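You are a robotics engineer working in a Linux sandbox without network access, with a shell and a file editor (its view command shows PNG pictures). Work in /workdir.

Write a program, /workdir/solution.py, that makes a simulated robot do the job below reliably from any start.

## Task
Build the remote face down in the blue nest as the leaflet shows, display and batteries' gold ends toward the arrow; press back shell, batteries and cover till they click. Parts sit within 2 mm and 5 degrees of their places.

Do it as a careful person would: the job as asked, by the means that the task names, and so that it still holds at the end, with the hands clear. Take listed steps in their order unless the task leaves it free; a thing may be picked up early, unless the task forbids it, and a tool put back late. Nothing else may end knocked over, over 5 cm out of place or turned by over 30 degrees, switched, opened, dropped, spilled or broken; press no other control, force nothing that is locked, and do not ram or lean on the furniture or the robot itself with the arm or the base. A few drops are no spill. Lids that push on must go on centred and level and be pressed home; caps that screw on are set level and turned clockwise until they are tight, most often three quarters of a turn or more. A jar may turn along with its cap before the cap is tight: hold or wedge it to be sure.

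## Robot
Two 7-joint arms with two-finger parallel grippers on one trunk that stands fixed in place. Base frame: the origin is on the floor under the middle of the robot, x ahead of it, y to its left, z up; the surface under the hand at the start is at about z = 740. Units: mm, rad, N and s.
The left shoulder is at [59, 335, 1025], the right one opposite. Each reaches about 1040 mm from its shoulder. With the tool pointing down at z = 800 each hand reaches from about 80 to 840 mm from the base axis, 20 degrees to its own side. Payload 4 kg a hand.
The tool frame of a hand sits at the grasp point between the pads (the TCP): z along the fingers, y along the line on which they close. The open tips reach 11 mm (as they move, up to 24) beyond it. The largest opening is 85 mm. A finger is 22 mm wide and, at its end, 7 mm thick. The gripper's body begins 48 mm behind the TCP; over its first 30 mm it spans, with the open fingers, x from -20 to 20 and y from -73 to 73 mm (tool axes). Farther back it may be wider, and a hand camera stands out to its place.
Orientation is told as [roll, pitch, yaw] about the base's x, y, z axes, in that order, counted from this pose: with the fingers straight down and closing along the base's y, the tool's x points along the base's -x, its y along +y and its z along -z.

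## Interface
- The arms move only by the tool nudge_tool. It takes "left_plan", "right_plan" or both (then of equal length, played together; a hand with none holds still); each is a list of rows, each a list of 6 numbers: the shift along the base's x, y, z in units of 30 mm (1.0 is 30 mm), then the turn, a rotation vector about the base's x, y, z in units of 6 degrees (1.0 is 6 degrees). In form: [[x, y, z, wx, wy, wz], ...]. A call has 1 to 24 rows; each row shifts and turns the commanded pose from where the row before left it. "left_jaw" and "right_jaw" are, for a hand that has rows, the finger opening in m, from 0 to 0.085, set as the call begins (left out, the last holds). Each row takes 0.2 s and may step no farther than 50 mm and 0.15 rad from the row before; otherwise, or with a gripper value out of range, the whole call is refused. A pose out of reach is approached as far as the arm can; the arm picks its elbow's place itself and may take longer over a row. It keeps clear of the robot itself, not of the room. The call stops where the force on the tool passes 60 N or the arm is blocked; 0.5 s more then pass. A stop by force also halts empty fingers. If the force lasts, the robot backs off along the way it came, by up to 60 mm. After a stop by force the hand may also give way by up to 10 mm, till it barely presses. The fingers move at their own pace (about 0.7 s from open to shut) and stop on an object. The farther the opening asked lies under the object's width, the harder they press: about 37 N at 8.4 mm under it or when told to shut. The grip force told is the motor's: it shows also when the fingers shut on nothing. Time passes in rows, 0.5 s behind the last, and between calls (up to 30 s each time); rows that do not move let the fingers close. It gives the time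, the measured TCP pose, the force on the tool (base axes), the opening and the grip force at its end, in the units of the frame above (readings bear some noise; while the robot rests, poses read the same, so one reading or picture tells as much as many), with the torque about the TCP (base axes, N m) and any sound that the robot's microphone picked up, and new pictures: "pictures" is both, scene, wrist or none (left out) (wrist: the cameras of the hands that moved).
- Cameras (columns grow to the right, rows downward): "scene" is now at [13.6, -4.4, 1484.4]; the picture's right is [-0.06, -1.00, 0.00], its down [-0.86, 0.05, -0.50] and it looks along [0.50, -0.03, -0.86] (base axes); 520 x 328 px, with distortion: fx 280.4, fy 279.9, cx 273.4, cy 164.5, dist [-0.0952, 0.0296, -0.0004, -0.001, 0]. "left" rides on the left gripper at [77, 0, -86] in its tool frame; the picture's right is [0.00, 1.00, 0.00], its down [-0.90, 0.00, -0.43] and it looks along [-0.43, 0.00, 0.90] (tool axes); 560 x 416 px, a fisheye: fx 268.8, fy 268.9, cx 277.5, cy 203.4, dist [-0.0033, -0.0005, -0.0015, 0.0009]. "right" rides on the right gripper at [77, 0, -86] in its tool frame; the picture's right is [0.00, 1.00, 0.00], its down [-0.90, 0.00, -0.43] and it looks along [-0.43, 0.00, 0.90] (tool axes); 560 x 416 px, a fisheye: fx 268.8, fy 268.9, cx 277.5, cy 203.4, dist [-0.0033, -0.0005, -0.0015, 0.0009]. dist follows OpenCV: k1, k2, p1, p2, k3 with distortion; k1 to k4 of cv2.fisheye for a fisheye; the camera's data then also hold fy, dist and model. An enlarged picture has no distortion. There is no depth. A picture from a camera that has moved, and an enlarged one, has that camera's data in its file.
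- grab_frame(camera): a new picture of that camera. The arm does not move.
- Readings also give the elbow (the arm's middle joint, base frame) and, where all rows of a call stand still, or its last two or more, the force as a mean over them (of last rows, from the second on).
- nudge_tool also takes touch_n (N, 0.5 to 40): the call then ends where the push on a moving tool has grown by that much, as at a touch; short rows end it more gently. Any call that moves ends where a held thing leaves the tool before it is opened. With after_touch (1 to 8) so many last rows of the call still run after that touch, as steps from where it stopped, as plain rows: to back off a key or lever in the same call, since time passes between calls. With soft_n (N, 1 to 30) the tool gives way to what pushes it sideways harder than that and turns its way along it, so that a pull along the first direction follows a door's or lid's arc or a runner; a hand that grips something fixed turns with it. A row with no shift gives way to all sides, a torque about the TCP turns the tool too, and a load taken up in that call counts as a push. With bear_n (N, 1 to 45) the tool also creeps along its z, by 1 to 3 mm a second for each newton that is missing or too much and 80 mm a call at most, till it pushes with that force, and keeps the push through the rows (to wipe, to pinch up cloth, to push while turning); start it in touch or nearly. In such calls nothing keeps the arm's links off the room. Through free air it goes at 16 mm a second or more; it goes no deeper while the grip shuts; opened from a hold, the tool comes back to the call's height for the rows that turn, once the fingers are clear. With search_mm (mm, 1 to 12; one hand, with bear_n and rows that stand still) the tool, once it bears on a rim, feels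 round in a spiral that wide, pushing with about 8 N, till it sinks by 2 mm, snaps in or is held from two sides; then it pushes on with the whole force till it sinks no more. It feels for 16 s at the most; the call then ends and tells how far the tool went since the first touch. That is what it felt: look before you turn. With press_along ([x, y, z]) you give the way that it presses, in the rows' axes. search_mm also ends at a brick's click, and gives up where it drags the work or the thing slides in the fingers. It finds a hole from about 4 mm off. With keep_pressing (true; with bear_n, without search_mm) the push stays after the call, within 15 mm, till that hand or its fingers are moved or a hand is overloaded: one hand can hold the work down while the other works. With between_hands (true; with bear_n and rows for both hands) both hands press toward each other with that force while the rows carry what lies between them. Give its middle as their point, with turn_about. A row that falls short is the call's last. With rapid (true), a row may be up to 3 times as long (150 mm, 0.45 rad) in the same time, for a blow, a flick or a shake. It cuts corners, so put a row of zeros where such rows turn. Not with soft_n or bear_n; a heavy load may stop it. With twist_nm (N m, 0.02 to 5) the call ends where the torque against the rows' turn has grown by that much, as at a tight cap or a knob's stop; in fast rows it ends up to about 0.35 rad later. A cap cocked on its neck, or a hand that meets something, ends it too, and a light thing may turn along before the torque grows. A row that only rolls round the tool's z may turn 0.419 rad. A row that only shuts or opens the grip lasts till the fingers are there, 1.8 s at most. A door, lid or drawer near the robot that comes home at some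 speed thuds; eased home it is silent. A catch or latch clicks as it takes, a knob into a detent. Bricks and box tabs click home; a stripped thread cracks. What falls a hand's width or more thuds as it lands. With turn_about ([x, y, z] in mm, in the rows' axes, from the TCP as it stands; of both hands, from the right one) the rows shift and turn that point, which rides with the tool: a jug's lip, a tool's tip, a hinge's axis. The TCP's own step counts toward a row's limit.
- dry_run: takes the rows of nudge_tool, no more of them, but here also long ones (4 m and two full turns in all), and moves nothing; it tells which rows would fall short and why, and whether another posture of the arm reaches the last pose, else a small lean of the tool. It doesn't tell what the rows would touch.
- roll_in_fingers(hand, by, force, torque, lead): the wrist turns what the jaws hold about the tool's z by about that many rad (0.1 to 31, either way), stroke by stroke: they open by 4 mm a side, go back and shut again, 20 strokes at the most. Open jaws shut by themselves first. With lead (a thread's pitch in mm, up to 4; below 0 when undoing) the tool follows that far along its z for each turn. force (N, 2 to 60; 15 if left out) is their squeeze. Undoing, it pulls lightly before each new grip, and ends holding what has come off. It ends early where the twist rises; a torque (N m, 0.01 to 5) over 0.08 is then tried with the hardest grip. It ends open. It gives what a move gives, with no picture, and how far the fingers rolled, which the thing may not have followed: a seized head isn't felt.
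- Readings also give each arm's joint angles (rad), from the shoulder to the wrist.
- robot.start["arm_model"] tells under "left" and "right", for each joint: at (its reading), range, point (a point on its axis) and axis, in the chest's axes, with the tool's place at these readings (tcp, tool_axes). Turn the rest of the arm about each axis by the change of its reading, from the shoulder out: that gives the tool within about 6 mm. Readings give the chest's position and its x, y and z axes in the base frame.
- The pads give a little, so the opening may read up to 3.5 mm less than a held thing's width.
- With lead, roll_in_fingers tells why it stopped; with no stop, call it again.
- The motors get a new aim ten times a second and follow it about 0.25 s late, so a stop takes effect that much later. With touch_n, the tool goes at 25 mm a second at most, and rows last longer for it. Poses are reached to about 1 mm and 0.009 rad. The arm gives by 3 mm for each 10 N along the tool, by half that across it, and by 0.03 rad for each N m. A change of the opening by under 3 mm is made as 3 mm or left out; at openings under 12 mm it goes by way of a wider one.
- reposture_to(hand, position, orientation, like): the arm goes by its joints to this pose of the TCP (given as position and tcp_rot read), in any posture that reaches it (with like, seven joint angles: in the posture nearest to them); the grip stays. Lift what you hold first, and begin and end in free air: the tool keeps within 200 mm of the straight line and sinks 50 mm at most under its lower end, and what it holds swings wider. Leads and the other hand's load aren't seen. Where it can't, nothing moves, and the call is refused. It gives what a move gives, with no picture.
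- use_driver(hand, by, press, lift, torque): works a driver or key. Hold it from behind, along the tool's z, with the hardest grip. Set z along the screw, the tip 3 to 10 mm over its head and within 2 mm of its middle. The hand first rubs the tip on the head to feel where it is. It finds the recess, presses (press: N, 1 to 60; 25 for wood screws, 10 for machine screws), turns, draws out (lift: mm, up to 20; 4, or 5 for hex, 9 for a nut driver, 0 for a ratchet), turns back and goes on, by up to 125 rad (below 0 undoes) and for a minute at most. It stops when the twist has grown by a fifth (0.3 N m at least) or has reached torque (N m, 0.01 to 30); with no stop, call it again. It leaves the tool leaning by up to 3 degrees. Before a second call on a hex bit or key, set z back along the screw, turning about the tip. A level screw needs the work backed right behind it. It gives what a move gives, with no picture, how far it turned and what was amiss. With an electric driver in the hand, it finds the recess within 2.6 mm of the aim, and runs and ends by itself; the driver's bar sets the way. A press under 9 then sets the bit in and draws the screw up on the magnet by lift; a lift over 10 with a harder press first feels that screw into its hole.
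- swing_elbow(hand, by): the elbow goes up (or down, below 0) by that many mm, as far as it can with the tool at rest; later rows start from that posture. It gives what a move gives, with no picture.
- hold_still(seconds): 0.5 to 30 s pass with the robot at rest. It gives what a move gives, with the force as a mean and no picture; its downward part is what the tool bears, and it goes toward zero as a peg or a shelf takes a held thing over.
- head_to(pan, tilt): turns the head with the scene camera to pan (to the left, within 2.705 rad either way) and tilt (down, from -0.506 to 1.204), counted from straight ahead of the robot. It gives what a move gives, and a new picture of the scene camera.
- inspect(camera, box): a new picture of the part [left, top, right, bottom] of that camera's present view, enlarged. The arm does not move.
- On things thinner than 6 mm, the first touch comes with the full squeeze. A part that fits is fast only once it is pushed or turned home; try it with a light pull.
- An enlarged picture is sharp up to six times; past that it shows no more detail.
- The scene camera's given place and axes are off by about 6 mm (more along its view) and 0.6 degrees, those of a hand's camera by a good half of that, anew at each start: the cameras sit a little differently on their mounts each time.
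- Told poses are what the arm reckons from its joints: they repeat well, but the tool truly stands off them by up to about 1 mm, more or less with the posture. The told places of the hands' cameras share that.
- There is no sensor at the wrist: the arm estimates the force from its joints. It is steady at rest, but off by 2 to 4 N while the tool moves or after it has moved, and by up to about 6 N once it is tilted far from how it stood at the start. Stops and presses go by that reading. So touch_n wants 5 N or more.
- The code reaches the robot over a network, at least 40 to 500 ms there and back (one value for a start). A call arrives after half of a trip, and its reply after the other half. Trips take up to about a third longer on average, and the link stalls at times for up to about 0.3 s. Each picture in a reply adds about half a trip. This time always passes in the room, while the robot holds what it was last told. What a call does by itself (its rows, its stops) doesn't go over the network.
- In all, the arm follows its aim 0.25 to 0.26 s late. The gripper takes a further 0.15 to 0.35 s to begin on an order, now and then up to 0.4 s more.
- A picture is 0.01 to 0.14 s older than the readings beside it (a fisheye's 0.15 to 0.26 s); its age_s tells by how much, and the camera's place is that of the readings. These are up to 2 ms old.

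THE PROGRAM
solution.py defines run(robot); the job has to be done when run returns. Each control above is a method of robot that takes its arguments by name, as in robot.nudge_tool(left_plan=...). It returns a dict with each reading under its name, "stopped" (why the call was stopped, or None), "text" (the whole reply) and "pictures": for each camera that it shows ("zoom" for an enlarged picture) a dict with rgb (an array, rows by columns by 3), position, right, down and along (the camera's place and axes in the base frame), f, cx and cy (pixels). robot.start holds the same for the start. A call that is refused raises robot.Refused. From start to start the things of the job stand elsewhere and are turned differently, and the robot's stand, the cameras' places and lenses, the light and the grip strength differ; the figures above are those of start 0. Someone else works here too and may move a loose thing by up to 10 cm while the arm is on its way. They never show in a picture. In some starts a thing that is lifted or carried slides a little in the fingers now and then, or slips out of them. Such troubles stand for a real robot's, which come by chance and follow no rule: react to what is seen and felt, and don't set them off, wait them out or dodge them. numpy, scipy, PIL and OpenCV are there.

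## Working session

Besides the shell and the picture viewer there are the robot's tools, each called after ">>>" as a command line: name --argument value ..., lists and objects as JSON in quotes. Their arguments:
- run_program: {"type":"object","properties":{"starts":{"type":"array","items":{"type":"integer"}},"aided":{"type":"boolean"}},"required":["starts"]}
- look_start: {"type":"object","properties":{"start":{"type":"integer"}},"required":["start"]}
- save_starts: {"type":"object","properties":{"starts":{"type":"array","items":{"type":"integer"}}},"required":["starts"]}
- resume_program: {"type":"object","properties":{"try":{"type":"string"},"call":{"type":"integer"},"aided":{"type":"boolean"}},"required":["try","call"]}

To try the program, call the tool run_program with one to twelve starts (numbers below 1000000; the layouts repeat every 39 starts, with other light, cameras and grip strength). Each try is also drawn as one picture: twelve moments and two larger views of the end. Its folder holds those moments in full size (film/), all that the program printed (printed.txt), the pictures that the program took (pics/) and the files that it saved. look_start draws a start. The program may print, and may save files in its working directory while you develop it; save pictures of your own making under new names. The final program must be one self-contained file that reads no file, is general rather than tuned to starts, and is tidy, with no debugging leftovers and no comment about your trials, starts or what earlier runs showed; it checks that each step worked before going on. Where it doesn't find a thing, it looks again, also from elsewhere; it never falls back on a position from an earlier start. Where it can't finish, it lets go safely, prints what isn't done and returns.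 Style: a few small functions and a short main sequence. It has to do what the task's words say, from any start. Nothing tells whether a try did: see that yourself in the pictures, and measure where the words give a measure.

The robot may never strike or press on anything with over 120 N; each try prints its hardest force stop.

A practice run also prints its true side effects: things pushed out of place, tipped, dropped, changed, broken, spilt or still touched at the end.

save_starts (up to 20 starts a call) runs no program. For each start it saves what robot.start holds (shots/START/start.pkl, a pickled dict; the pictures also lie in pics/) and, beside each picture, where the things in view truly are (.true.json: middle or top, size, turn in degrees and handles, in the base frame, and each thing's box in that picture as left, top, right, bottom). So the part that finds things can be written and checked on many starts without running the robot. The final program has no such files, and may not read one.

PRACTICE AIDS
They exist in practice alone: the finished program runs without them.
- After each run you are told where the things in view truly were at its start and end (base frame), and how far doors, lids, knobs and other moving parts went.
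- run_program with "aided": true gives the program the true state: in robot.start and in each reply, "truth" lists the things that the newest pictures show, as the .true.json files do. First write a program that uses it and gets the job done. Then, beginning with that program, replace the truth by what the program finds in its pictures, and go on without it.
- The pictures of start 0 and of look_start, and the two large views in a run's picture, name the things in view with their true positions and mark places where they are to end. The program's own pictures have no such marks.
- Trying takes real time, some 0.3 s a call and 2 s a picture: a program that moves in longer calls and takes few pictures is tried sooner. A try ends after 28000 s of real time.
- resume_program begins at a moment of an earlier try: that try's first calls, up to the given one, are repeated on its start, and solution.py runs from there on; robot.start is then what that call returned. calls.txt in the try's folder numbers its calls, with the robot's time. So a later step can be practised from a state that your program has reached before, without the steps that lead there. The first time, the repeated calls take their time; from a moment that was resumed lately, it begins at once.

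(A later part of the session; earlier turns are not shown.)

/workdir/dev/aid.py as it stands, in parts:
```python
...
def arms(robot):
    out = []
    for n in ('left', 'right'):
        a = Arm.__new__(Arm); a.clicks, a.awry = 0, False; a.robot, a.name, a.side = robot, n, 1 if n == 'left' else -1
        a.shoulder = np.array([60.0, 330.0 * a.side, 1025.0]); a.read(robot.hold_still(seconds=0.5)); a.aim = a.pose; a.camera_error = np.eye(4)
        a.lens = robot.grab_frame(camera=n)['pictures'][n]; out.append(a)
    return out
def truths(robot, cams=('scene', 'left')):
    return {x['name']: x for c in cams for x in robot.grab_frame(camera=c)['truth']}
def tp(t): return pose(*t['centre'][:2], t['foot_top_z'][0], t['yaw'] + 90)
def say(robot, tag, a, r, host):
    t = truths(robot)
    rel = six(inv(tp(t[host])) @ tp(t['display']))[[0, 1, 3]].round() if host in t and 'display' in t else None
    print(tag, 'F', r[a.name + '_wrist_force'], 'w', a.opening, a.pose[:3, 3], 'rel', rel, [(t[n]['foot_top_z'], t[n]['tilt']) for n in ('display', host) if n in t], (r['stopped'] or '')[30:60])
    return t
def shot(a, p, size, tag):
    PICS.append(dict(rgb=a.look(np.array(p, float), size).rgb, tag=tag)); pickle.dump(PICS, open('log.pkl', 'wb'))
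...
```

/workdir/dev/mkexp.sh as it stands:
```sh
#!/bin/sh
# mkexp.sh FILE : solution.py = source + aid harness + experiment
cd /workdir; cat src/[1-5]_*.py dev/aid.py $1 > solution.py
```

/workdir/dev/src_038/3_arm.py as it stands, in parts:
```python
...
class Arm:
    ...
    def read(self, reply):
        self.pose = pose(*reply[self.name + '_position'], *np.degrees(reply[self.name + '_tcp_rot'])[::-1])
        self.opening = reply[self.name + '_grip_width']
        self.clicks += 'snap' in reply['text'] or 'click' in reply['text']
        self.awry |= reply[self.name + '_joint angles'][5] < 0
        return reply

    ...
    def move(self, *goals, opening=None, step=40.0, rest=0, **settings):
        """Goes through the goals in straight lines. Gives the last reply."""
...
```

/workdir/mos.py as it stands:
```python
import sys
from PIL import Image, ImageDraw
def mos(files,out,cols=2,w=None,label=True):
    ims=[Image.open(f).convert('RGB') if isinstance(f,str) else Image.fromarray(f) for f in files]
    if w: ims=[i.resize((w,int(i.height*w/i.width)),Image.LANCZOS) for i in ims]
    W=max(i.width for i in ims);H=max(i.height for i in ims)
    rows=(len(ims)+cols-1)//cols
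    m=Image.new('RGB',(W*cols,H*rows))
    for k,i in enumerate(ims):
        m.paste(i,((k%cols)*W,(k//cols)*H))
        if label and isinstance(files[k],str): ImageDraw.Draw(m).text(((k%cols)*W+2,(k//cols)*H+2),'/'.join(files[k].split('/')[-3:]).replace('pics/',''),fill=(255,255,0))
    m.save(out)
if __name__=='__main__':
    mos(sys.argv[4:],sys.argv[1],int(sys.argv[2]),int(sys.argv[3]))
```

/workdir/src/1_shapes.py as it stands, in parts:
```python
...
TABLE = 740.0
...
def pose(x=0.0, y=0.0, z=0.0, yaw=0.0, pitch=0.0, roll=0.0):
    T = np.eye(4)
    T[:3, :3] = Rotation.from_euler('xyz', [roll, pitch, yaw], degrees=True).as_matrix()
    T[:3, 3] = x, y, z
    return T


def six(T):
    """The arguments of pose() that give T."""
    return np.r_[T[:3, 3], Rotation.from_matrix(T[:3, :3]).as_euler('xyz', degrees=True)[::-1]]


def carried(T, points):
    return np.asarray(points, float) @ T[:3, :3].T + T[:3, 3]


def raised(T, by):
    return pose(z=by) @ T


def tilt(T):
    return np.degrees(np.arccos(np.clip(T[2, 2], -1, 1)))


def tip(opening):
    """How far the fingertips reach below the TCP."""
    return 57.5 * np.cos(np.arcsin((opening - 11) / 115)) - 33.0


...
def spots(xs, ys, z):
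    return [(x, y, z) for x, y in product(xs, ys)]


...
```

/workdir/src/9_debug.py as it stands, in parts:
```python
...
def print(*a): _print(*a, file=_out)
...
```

```bash
cd /workdir && cat > dev/e_vee.py <<'EOF'
def shove(robot, L, host, H, d, w, secs, top=40, every=20):
    L.move(raised(L.aim, 15), raised(H, 25), raised(H, 10), opening=w, step=20, rest=2); L.move(raised(H, 10), rest=2)
    r = L.move(raised(H, -6), step=2, touch_n=6); z0 = L.pose[2, 3]; p0 = L.pose[:3, 3].copy(); t0 = r['time']
    aim = raised(L.pose, -4.5); s = 0; f = np.zeros(3); last = t0; n = L.name
    while r['time'] - t0 < secs:
        gain = np.clip((top + f @ d) * 0.7, 0, 3)
        s += gain
        goal = pose(*d * s) @ aim
        rows = L.rows([goal], 1.5) + [[0] * 6] * (2 if gain > 1.5 else 20)
        r = L.read(robot.nudge_tool(**{n + '_plan': rows})); L.aim = goal
        f = np.array(r[n + '_wrist_force'])
        print(f'  {r["time"]-t0:.0f}s {s:.0f} s {(L.pose[:3,3]-p0) @ d:.1f} z {L.pose[2,3]-z0:.1f} F {-f @ d:.0f} {f @ np.cross([0,0,1],d):.0f} {f[2]:.0f} w {L.opening}', end=' |')
        if r['time'] - last > every:
            print(); say(robot, 'hold', L, r, host); last = r['time']
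        if r['stopped'] or (L.pose[:3, 3] - p0) @ d > 50: break
    print()
    shot(L, L.pose[:3, 3] - [0, 0, 22], 120, 'pushed')
    if r['stopped']: L.aim = L.pose
    back = pose(*-d * 3) @ L.pose
    robot.nudge_tool(**{n + '_plan': L.rows([back, raised(back, 20)], 4)}); L.aim = raised(back, 20); say(robot, 'end', L, L.move(rest=2), host)
def run(robot):
    L, R = arms(robot); host = 'front shell'
    L.move(raised(L.aim, 25), step=10)
    t = truths(robot); D = tp(t['display']); D[2, 3] = TABLE
    c = carried(D, spots((-22, 22), (-19, 19), 0)); c = c[c[:, 0].argmin()]
    w = 12
    H = pose(c[0], c[1], TABLE) @ pose(pitch=20) @ pose(-11, 0, tip(w))
    print(six(H), six(tp(t[host])), six(D))
    shove(robot, L, host, H, np.array([1.0, 0, 0]), w, 240)
EOF
dev/mkexp.sh dev/e_vee.py
```

```text
(no output)
```

>>> resume_program --try "047_start16" --call 102 --aided true

```text
start 16: the program ran to its end; ended at 282 s after 36 calls; force stops 0; side effects: none; picture: runs/049_start16/film.png
truly, at the start (base frame, mm): front shell middle [671.0, 294.0, 756.0], turned -139.0 degrees; rubber keypad middle [601.0, 88.0, 755.0], turned 164.0 degrees; display middle [675.0, 325.0, 754.0], turned -90.0 degrees; circuit board middle [523.0, 400.0, 750.0], turned -19.0 degrees; infrared window middle [622.0, -153.0, 749.0], turned -98.0 degrees; back shell middle [625.0, -25.0, 753.0], turned -90.0 degrees; small battery middle [577.0, -106.0, 757.0], turned -90.0 degrees; small battery middle [577.0, -181.0, 757.0], turned -90.0 degrees; battery cover middle [439.0, -244.0, 743.0], turned -109.0 degrees; leaflet middle [874.0, 153.0, 873.0], turned -84.0 degrees
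truly, at the end (base frame, mm): front shell middle [505.0, 165.0, 744.0], turned -180.0 degrees; rubber keypad middle [601.0, 88.0, 755.0], turned 164.0 degrees; display middle [529.0, 185.0, 742.0], turned -129.0 degrees; circuit board middle [523.0, 400.0, 750.0], turned -19.0 degrees; infrared window middle [622.0, -153.0, 749.0], turned -98.0 degrees; back shell middle [625.0, -25.0, 753.0], turned -90.0 degrees; small battery middle [577.0, -106.0, 757.0], turned -90.0 degrees; small battery middle [577.0, -181.0, 757.0], turned -90.0 degrees; battery cover middle [439.0, -244.0, 743.0], turned -109.0 degrees; leaflet middle [874.0, 153.0, 873.0], turned -84.0 degrees
[488.  185.1 766.8   0.   20.    0. ] [495. 164. 740. -91.   0.   0.] [519. 185. 740. -41.   0.   0.]
  2s 3 s 2.1 z -0.1 F 3 1 7 w 12.0 |  3s 6 s 5.8 z -0.2 F 2 -1 6 w 12.0 |  5s 9 s 8.2 z -0.3 F 3 -0 8 w 12.0 |  6s 12 s 10.4 z -0.3 F 3 -2 8 w 11.5 |  8s 15 s 11.9 z -0.3 F 6 -1 8 w 12.0 |  9s 18 s 14.1 z -0.5 F 9 0 11 w 12.0 |  11s 21 s 14.4 z -0.5 F 13 0 11 w 12.0 |  12s 24 s 14.7 z -0.7 F 18 1 12 w 12.0 |  14s 27 s 14.9 z -0.7 F 21 1 14 w 12.0 |  15s 30 s 15.5 z -0.5 F 25 1 15 w 12.0 |  17s 33 s 15.8 z -0.5 F 30 2 16 w 12.5 |  18s 36 s 15.9 z -0.6 F 31 1 15 w 12.0 |  20s 39 s 16.3 z -0.6 F 31 1 14 w 12.0 |  21s 42 s 16.8 z -0.3 F 31 -1 13 w 12.0 |
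hold F [-31.1, -1.2, 12.7] w 12.0 [504.6 184.2 768.1] rel [-20.  24.  51.] [([740.0, 745.0], 0), ([740.0, 749.0], 1)] 
  23s 45 s 17.3 z -0.3 F 32 -1 13 w 12.0 |  25s 48 s 17.6 z -0.4 F 33 -2 12 w 12.5 |  26s 51 s 18.1 z -0.3 F 34 -4 10 w 13.1 |  28s 54 s 18.4 z -0.2 F 34 -4 8 w 13.1 |  30s 57 s 18.6 z 0.0 F 3 1 1 w 13.1 |
end F [0.4, -0.8, -2.5] w 12.0 [504.1 184.8 787.4] rel [-20.  24.  51.] [([740.0, 745.0], 0), ([740.0, 749.0], 1)]
```

```bash
cd /workdir && tail -12 runs/049_start16/calls.txt | cut -c1-400; ls runs/049_start16 runs/049_start16/pics; cat show.py | head -30
```

```text
127 269.5 s grab_frame
128 269.8 s grab_frame
129 271.4 s nudge_tool
130 272.9 s nudge_tool
131 274.4 s nudge_tool
132 275.9 s nudge_tool
133 277.9 s nudge_tool
134 278.1 s inspect
135 280.1 s nudge_tool
136 281.2 s nudge_tool
137 281.4 s grab_frame
138 281.7 s grab_frame
runs/049_start16:
calls.txt
film
film.png
log.pkl
pics
printed.txt
solution.py

runs/049_start16/pics:
133_left.json
133_left.png
135_right.json
135_right.png
137_scene.json
137_scene.png
138_left.json
138_left.png
158_scene.json
158_scene.png
159_left.json
159_left.png
165_zoom.json
165_zoom.png
168_scene.json
168_scene.png
169_left.json
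169_left.png
import pickle,sys
import numpy as np, cv2
from mos import mos
run=sys.argv[1]; L=pickle.load(open(f'runs/{run}/log.pkl','rb'))
cols=int(sys.argv[2]); w=int(sys.argv[3])
sel=sys.argv[4:]
exec(open('/workdir/dev/off.py').read())
def g(i,z):
    z=dict(z); z['rgb']=rgb(z)
    if z.get('fits'):
        a=FakeArm(); a.camera_error=z['cal']; a.opening=z['jaw']; a.pose=z['H']
        last={n:(globals()[n],T) for who,n,T,q,g0 in sorted(z['fits'],key=lambda f:f[3]) if n}
        im=draw(View(z,a),list(last.values()))
        cv2.putText(im,f"{i} {z.get('tag','')}",(4,20),0,0.7,(255,255,0),2); return im
    im=np.clip(z['rgb']*(235/np.percentile(z['rgb'],99.5)),0,255).astype(np.uint8).copy()
    cv2.putText(im,f"{i} {z.get('tag','')}",(4,20),0,0.7,(255,255,0),2); return im
idx=[]
for s in sel:
    if ':' in s: a,b=s.split(':'); idx+=list(range(len(L)))[int(a or 0):int(b) if b else None]
    elif s.lstrip('-').isdigit(): idx.append(int(s))
    else: idx+=[i for i,z in enumerate(L) if s in z.get('tag','')]
mos([g(i,L[i]) for i in idx or range(len(L))],'/tmp/m.png',cols,w)
```

```bash
cd /workdir && cat > dev/e_vee.py <<'EOF'
def shove(robot, L, host, H, d, w, rounds, top=44, down=0.33):
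    n = L.name
    L.move(raised(L.aim, 15), raised(H, 25), raised(H, 10), opening=w, step=20, rest=2); L.move(raised(H, 10), rest=2)
    r = L.move(raised(H, -6), step=2, touch_n=6); z0 = L.pose[2, 3]; p0 = L.pose[:3, 3].copy(); t0 = r['time']
    def tell(tag):
        f = np.array(r[n + '_wrist_force'])
        print(f'  {tag} {r["time"]-t0:.0f}s s {(L.pose[:3,3]-p0) @ d:.1f} side {(L.pose[:3,3]-p0) @ np.cross([0,0,1],d):.1f} z {L.pose[2,3]-z0:.1f} F {-f @ d:.0f} {f @ np.cross([0,0,1],d):.0f} {f[2]:.0f} w {L.opening}', r['stopped'] or '', end=' |')
    r = L.move(raised(L.pose, -4), step=2, touch_n=30); tell('pre')
    r = L.move(pose(*d * 40) @ L.aim, step=3, touch_n=14); tell('meet')
    for i in range(rounds):
        r = L.read(robot.nudge_tool(**{n + '_plan': [[0] * 6] * 12}, bear_n=top, press_along=[d[0], d[1], -down], keep_pressing=True)); tell('bear')
        if i == 0: print(r['text'][:400])
        if r['stopped']: break
        r = L.read(robot.hold_still(seconds=30)); tell('hold')
        print(); say(robot, '    ', L, r, host)
        if r['stopped'] or (L.pose[:3, 3] - p0) @ d > 60: break
    print()
    shot(L, L.pose[:3, 3] - [0, 0, 22], 120, 'pushed')
    L.aim = L.pose
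    back = pose(*-d * 3) @ L.pose
    r = L.read(robot.nudge_tool(**{n + '_plan': L.rows([back], 4) + [[0] * 6] * 3})); tell('back'); L.aim = L.pose
    L.move(raised(L.pose, 25), step=5, touch_n=30); say(robot, 'end', L, L.move(rest=2), host)
def run(robot):
    L, R = arms(robot); host = 'front shell'
    L.move(raised(L.aim, 25), step=10)
    t = truths(robot); D = tp(t['display']); D[2, 3] = TABLE
    c = carried(D, spots((-22, 22), (-19, 19), 0)); c = c[c[:, 0].argmin()]
    w = 12
    H = pose(c[0], c[1], TABLE) @ pose(pitch=20) @ pose(-11, 0, tip(w))
    print(six(H), six(tp(t[host])), six(D))
    shove(robot, L, host, H, np.array([1.0, 0, 0]), w, 8)
EOF
dev/mkexp.sh dev/e_vee.py
```

```text
(no output)
```

>>> resume_program --try "047_start16" --call 102 --aided true

```text
start 16: the program ran to its end; ended at 260 s after 19 calls; force stops 0; side effects: none; picture: runs/050_start16/film.png
truly, at the start (base frame, mm): front shell middle [671.0, 294.0, 756.0], turned -139.0 degrees; rubber keypad middle [601.0, 88.0, 755.0], turned 164.0 degrees; display middle [675.0, 325.0, 754.0], turned -90.0 degrees; circuit board middle [523.0, 400.0, 750.0], turned -19.0 degrees; infrared window middle [622.0, -153.0, 749.0], turned -98.0 degrees; back shell middle [625.0, -25.0, 753.0], turned -90.0 degrees; small battery middle [577.0, -106.0, 757.0], turned -90.0 degrees; small battery middle [577.0, -181.0, 757.0], turned -90.0 degrees; battery cover middle [439.0, -244.0, 743.0], turned -109.0 degrees; leaflet middle [874.0, 153.0, 873.0], turned -84.0 degrees
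truly, at the end (base frame, mm): front shell middle [504.0, 164.0, 744.0], turned 180.0 degrees; rubber keypad middle [601.0, 88.0, 755.0], turned 164.0 degrees; display middle [528.0, 184.0, 742.0], turned -130.0 degrees; circuit board middle [523.0, 400.0, 750.0], turned -19.0 degrees; infrared window middle [622.0, -153.0, 749.0], turned -98.0 degrees; back shell middle [625.0, -25.0, 753.0], turned -90.0 degrees; small battery middle [577.0, -106.0, 757.0], turned -90.0 degrees; small battery middle [577.0, -181.0, 757.0], turned -90.0 degrees; battery cover middle [439.0, -244.0, 743.0], turned -109.0 degrees; leaflet middle [874.0, 153.0, 873.0], turned -84.0 degrees
[488.  184.1 766.8   0.   20.    0. ] [495. 164. 740. -91.   0.   0.] [519. 184. 740. -41.   0.   0.]
  pre 1s s 0.0 side 0.0 z -0.3 F 1 0 7 w 12.0  |  meet 4s s 13.0 side 0.1 z -0.3 F 1 1 -0 w 12.0 stopped in row 9 (left hand): the force on the tool changed by as much as was asked; the commanded pose now lies on the row's line, as far along as the tool got |  bear 7s s 17.5 side 0.5 z -0.3 F 2 0 2 w 12.5 stopped in row 12 (left hand): the arm was blocked (hand on something outside); the commanded pose is now the measured one |time: 255.0
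left_position: [505.7, 183.9, 768.3]
left_tcp_rot: [0.007, 0.499, -0.012]
left_wrist_force: [-2.5, 0.5, 2.2]
left_mean force: [-25.68, -0.18, 15.33]
left_wrist_torque: [0.02, 0.34, -0.05]
left_grip_width: 12.5
left_finger_force: 0.8
left_joint angles: [0.169, 1.061, -0.161, 1.18, 0.019, 1.393, 2.866]
left_elbow: [422.9, 274.0, 1231.1]
right_position: [369.8, -224.7, 1019.8]
right_tcp_r

  back 9s s 15.8 side 0.5 z 0.1 F -0 0 1 w 12.0  |end F [-0.2, -0.7, -1.5] w 12.0 [503.2 183.9 791.8] rel [-20.  24.  50.] [([740.0, 745.0], 0), ([740.0, 749.0], 1)]
```

```bash
cd /workdir && cat > dev/e_vee.py <<'EOF'
def shove(robot, L, host, H, d, w, secs, lag=28, every=30, pre=6):
    n = L.name
    L.move(raised(L.aim, 15), raised(H, 25), raised(H, 10), opening=w, step=20, rest=2); L.move(raised(H, 10), rest=2)
    r = L.move(raised(H, -6), step=2, touch_n=6); z0 = L.pose[2, 3]; p0 = L.pose[:3, 3].copy(); t0 = r['time']
    def tell(tag):
        f = np.array(r[n + '_wrist_force'])
        print(f'  {tag} {r["time"]-t0:.0f}s s {(L.pose[:3,3]-p0) @ d:.1f} side {(L.pose[:3,3]-p0) @ np.cross([0,0,1],d):.1f} z {L.pose[2,3]-z0:.1f} tilt {tilt(L.pose):.1f} F {-f @ d:.0f} {f @ np.cross([0,0,1],d):.0f} {f[2]:.0f} w {L.opening}', r['stopped'] or '', end=' |')
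    aim = raised(L.pose, -pre); s = 0; last = t0
    while r['time'] - t0 < secs:
        gain = np.clip(lag - (s - (L.pose[:3, 3] - p0) @ d), 0, 10)
        s += gain
        goal = pose(*d * s) @ aim
        r = L.read(robot.nudge_tool(**{n + '_plan': L.rows([goal], 1.5) + [[0] * 6] * 2})); L.aim = goal
        if gain < 3 and not r['stopped']: r = L.read(robot.hold_still(seconds=15))
        tell('')
        if r['time'] - last > every:
            print(); say(robot, '      ', L, r, host); last = r['time']
        if r['stopped'] or (L.pose[:3, 3] - p0) @ d > 55: break
    print()
    shot(L, L.pose[:3, 3] - [0, 0, 22], 120, 'pushed')
    if r['stopped']: L.aim = L.pose
    back = pose(*-d * 3) @ pose(*L.pose[:3, 3] - L.aim[:3, 3]) @ L.aim
    robot.nudge_tool(**{n + '_plan': L.rows([back, raised(back, 20)], 4)}); L.aim = raised(back, 20); say(robot, 'end', L, L.move(rest=2), host)
def run(robot):
    L, R = arms(robot); host = 'front shell'
    L.move(raised(L.aim, 25), step=10)
    t = truths(robot); D = tp(t['display']); D[2, 3] = TABLE
    c = carried(D, spots((-22, 22), (-19, 19), 0)); c = c[c[:, 0].argmin()]
    w = 12
    H = pose(c[0], c[1], TABLE) @ pose(pitch=12) @ pose(-11, 0, tip(w))
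    print(six(H), six(tp(t[host])), six(D))
    shove(robot, L, host, H, np.array([1.0, 0, 0]), w, 420)
EOF
dev/mkexp.sh dev/e_vee.py
```

```text
(no output)
```

>>> resume_program --try "047_start16" --call 102 --aided true

```text
start 16: the program ran to its end; ended at 681 s after 92 calls; force stops 0; side effects: none; picture: runs/051_start16/film.png
truly, at the start (base frame, mm): front shell middle [671.0, 294.0, 756.0], turned -139.0 degrees; rubber keypad middle [601.0, 88.0, 755.0], turned 164.0 degrees; display middle [675.0, 325.0, 754.0], turned -90.0 degrees; circuit board middle [523.0, 400.0, 750.0], turned -19.0 degrees; infrared window middle [622.0, -153.0, 749.0], turned -98.0 degrees; back shell middle [625.0, -25.0, 753.0], turned -90.0 degrees; small battery middle [577.0, -106.0, 757.0], turned -90.0 degrees; small battery middle [577.0, -181.0, 757.0], turned -90.0 degrees; battery cover middle [439.0, -244.0, 743.0], turned -109.0 degrees; leaflet middle [874.0, 153.0, 873.0], turned -84.0 degrees
truly, at the end (base frame, mm): front shell middle [504.0, 162.0, 744.0], turned -180.0 degrees; rubber keypad middle [601.0, 88.0, 755.0], turned 164.0 degrees; display middle [538.0, 183.0, 742.0], turned -121.0 degrees; circuit board middle [523.0, 400.0, 750.0], turned -19.0 degrees; infrared window middle [622.0, -153.0, 749.0], turned -98.0 degrees; back shell middle [625.0, -25.0, 753.0], turned -90.0 degrees; small battery middle [577.0, -106.0, 757.0], turned -90.0 degrees; small battery middle [577.0, -181.0, 757.0], turned -90.0 degrees; battery cover middle [439.0, -244.0, 743.0], turned -109.0 degrees; leaflet middle [874.0, 153.0, 873.0], turned -84.0 degrees
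2.8  |   115s s 20.1 side 0.5 z -0.4 tilt 16.3 F 29 0 17 w 12.8  |
       F [-28.8, 0.5, 16.8] w 12.8 [504.  184.4 767.7] rel [-20.  26.  51.] [([740.0, 744.0], 0), ([740.0, 748.0], 1)] 
   133s s 20.6 side 0.3 z -0.5 tilt 16.3 F 28 2 17 w 13.1  |   150s s 21.1 side 0.3 z -0.5 tilt 16.4 F 29 1 17 w 13.1  |
       F [-28.8, 0.7, 16.6] w 13.1 [505.  184.2 767.6] rel [-20.  27.  51.] [([740.0, 744.0], 0), ([740.0, 748.0], 1)] 
   168s s 21.2 side 0.3 z -0.3 tilt 16.3 F 29 1 17 w 13.1  |   185s s 21.5 side 0.2 z -0.3 tilt 16.3 F 29 1 17 w 13.1  |
       F [-28.6, 0.7, 16.7] w 13.1 [505.4 184.1 767.8] rel [-20.  27.  52.] [([740.0, 744.0], 0), ([740.0, 748.0], 1)] 
   202s s 22.1 side 0.1 z -0.4 tilt 16.2 F 29 -0 17 w 13.1  |   219s s 22.5 side 0.0 z -0.4 tilt 16.4 F 29 -1 16 w 13.1  |
       F [-29.1, -0.6, 16.5] w 13.1 [506.4 183.9 767.7] rel [-20.  28.  52.] [([740.0, 744.0], 0), ([740.0, 748.0], 1)] 
   237s s 22.8 side 0.1 z -0.4 tilt 16.3 F 29 -0 17 w 13.6  |   254s s 23.1 side 0.0 z -0.4 tilt 16.4 F 29 -0 16 w 13.6  |
       F [-29.0, -0.3, 16.4] w 13.6 [507.  183.9 767.7] rel [-21.  29.  53.] [([740.0, 744.0], 0), ([740.0, 748.0], 1)] 
   272s s 23.3 side -0.3 z -0.4 tilt 16.7 F 29 -0 16 w 13.6  |   289s s 23.5 side -0.5 z -0.3 tilt 16.6 F 29 -0 16 w 13.1  |
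       F [-29.0, -0.5, 16.4] w 13.1 [507.4 183.4 767.8] rel [-21.  29.  53.] [([740.0, 744.0], 0), ([740.0, 748.0], 1)] 
   307s s 23.7 side -0.7 z -0.3 tilt 16.6 F 29 -1 17 w 13.1  |   324s s 24.7 side -1.0 z -0.2 tilt 16.4 F 29 -1 17 w 13.1  |
       F [-28.9, -1.1, 17.3] w 13.1 [508.6 182.9 767.9] rel [-20.  30.  55.] [([740.0, 745.0], 0), ([740.0, 749.0], 1)] 
   341s s 25.1 side -1.3 z 0.0 tilt 16.6 F 29 -2 16 w 12.8  |   358s s 26.7 side -1.3 z 0.0 tilt 16.3 F 29 -2 16 w 15.7  |
       F [-28.8, -2.1, 15.9] w 15.7 [510.6 182.6 768.1] rel [-21.  31.  56.] [([740.0, 745.0], 0), ([740.0, 749.0], 1)] 
   376s s 27.2 side -1.4 z 0.0 tilt 16.5 F 29 -2 16 w 15.7  |   393s s 27.8 side -2.1 z -0.1 tilt 16.5 F 29 -4 16 w 15.2  |
       F [-29.3, -3.7, 15.7] w 15.2 [511.7 181.8 768. ] rel [-21.  33.  58.] [([740.0, 745.0], 0), ([740.0, 749.0], 1)] 
   411s s 28.4 side -2.2 z -0.2 tilt 16.6 F 29 -4 16 w 15.2  |   428s s 29.0 side -2.3 z -0.2 tilt 16.6 F 29 -4 16 w 15.2  |
       F [-29.3, -3.7, 15.7] w 15.2 [512.9 181.6 767.9] rel [-21.  34.  59.] [([740.0, 745.0], 0), ([740.0, 749.0], 1)] 

end F [1.6, 1.1, -0.6] w 12.5 [509.9 181.5 779.6] rel [-21.  34.  59.] [([740.0, 745.0], 0), ([740.0, 749.0], 1)]
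```

```bash
cd /workdir; cat runs/045_start8/printed.txt | cut -c1-260 | head -60; tail -40 runs/045_start8/solution.py
```

```text
circuit board [-34.  30.   0. 180.   0.   0.] 70.45
shut F [0.2, 1.7, 10.2] w 48.5 [358.8  13.6 761.6] rel [-33.  29. 180.] [([740.0, 745.0], 0), ([740.0, 753.0], 1)] 
hold 3.2 F [0.4, -0.6, 9.8] w 46.8 [359.   11.8 761.9] rel [-33.  28. 180.] [([740.0, 745.0], 0), ([740.0, 753.0], 1)] 
hold 3.1 F [0.2, -1.2, 9.4] w 46.8 [359.   11.4 761.8] rel [-33.  27. 180.] [([740.0, 745.0], 1), ([740.0, 753.0], 1)] 
hold 3.8 F [0.3, -1.2, 9.2] w 46.8 [359.   11.3 761.7] rel [-33.  27. 180.] [([740.0, 745.0], 1), ([740.0, 753.0], 1)] 
hold 3.0 F [0.3, -1.4, 9.3] w 46.8 [359.   11.4 761.7] rel [-33.  26. 180.] [([740.0, 745.0], 1), ([740.0, 753.0], 1)] 
hold 2.4 F [0.3, -1.1, 9.1] w 46.8 [359.   11.4 761.6] rel [-33.  26. 180.] [([740.0, 745.0], 1), ([740.0, 753.0], 1)] 
hold 2.5 F [0.4, -1.4, 9.1] w 46.8 [359.   11.5 761.6] rel [-33.  25. 180.] [([740.0, 745.0], 1), ([740.0, 753.0], 1)] 
end F [-0.1, 0.2, -0.4] w 78.0 [356.8  13.7 815.9] rel [-33.  25. 180.] [([740.0, 745.0], 0), ([740.0, 753.0], 0)] 
def tp(t): return pose(*t['centre'][:2], t['foot_top_z'][0], t['yaw'] + 90)
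def say(robot, tag, a, r, host):
    t = truths(robot)
    rel = six(inv(tp(t[host])) @ tp(t['display']))[[0, 1, 3]].round() if host in t and 'display' in t else None
    print(tag, 'F', r[a.name + '_wrist_force'], 'w', a.opening, a.pose[:3, 3], 'rel', rel, [(t[n]['foot_top_z'], t[n]['tilt']) for n in ('display', host) if n in t], (r['stopped'] or '')[30:60])
    return t
def shot(a, p, size, tag):
    PICS.append(dict(rgb=a.look(np.array(p, float), size).rgb, tag=tag)); pickle.dump(PICS, open('log.pkl', 'wb'))
def take(a, H, w, sq=8):
    a.move(cruising(a.aim), cruising(H), raised(H, 15), opening=w + 7, rest=2)
    a.move(raised(H, -0.5), step=3, touch_n=7); a.move(opening=w - sq, rest=5)
def put(a, H, w):
    a.move(raised(a.aim, 10), step=4); a.move(cruising(a.aim), cruising(H), raised(H, 18), rest=2)
    a.move(raised(H, -3), step=2, touch_n=6); a.move(opening=w + 6, rest=4); a.move(raised(a.aim, 50), step=10)
def bring(robot, a, host, G, w, goal):
    for i in range(3):
        try:
            take(a, tp(truths(robot)[host]) @ G, w); print('grip', a.opening)
            return put(a, goal @ G, w)
        except Setback as e:
            print(e); a.move(raised(a.aim, 40), opening=w + 7)
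def run(robot):
    L, R = arms(robot)
    robot.head_to(pan=0, tilt=1.1)
    t = truths(robot)
    host = min(('front shell', 'circuit board'), key=lambda n: norm(np.subtract(t[n]['centre'], t['display']['centre'])) if n in t else 999)
    H, D = tp(t[host]), tp(t['display'])
    rel = inv(H) @ D
    c = carried(rel, spots((-22, 22), (-19, 19), 0)); s = np.sign(rel[1, 3])
    far = c[(s * c[:, 1]).argmax()]; half = 25.3 if host == 'front shell' else 21.45
    w = abs(far[1]) + half
    x = far[0] if abs(np.sin(2 * np.radians(six(rel)[3]))) > 0.3 else rel[0, 3]
    G = pose(*six(H)[:2], TABLE, six(H)[3]) @ pose(x, far[1] - s * w / 2, tip(w))
    print(host, six(rel), w)
    L.move(cruising(L.aim), cruising(G), raised(G, 20), opening=min(85, w + 7), rest=2)
    L.move(raised(G, -1), step=2, touch_n=7)
    r = L.move(opening=w - 25, rest=8); say(robot, 'shut', L, r, host)
    for i in range(6):
        r = L.read(robot.hold_still(seconds=30)); say(robot, f'hold {r["left_finger_force"]}', L, r, host)
    r = L.move(opening=min(85, w + 7), rest=4); r = L.move(raised(L.aim, 60)); say(robot, 'end', L, r, host)
```

```bash
cd /workdir && python show.py 051_start16 1 700 && cat dev/fake.py && cat dev/chk.py | head -40
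```

```text
"""fake(RUN) -> a Bench as after take_stock, from the debug log"""
exec(open('/workdir/dev/chk.py').read())
import re
def fake(run):
    txt=open(f'/workdir/runs/{run}/dbg.txt').read()
    nums=lambda s:[float(x) for x in s.split()]
    class R: start=None
    R.start={'pictures':{'left':None,'right':None},'text':''}
    for h,s in (('left',1),('right',-1)): R.start.update({h+'_position':[370,280*s,1020],h+'_tcp_rot':[0,0,.3*s],h+'_grip_width':85,h+'_joint angles':[0,0,0,0,0,1,0]})
    b=Bench(R)
    m=re.search(r'^nest \[(.*?)\] leaflet \[(.*?)\]',txt,re.M); b.nest=b.shell=pose(*nums(m[1])); b.leaflet=b.nest@pose(*nums(m[2]))
    for p in b.parts:
        m=re.search(r'^    '+p.name+r' (\w+) \[(.*?)\]',txt,re.M)
        if m: p.shape=globals()[m[1]]; p.pose=b.nest@pose(*nums(m[2]))
    return b
exec(open('/workdir/dev/off.py').read())
def V(z):
    z=dict(z); z['rgb']=rgb(z); a=FakeArm(); a.camera_error=z['cal']; a.opening=z['jaw']; a.pose=z['H']; return View(z,a)
def pairs(run,name=None):
    L=pickle.load(open(f'/workdir/runs/{run}/log.pkl','rb')); i=0
    while i<len(L)-1:
        F=[f for f in L[i]['fits'] if f[0]=='check' and name in (None,f[1])]
        if F: yield i,[V(L[i]),V(L[i+1])],F; i+=1
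        i+=1
def nestof(run): return true_nest(int(run.split('start')[1]))
def runs(*pats): return sorted(f.split('/')[-2] for p in pats for f in glob.glob(f'/workdir/runs/{p}/log.pkl'))
def multi(views, shape, guess, doubt):
    tries=[fit(views,shape,guess@pose(x,y),(1.2,.7,.5),doubt) for x,y in product((-1.3,0,1.3),repeat=2)]
    return max(tries+[fit(views,shape,guess,(4,3,2,1.2,.7,.5),doubt)],key=lambda f:f[1])
```

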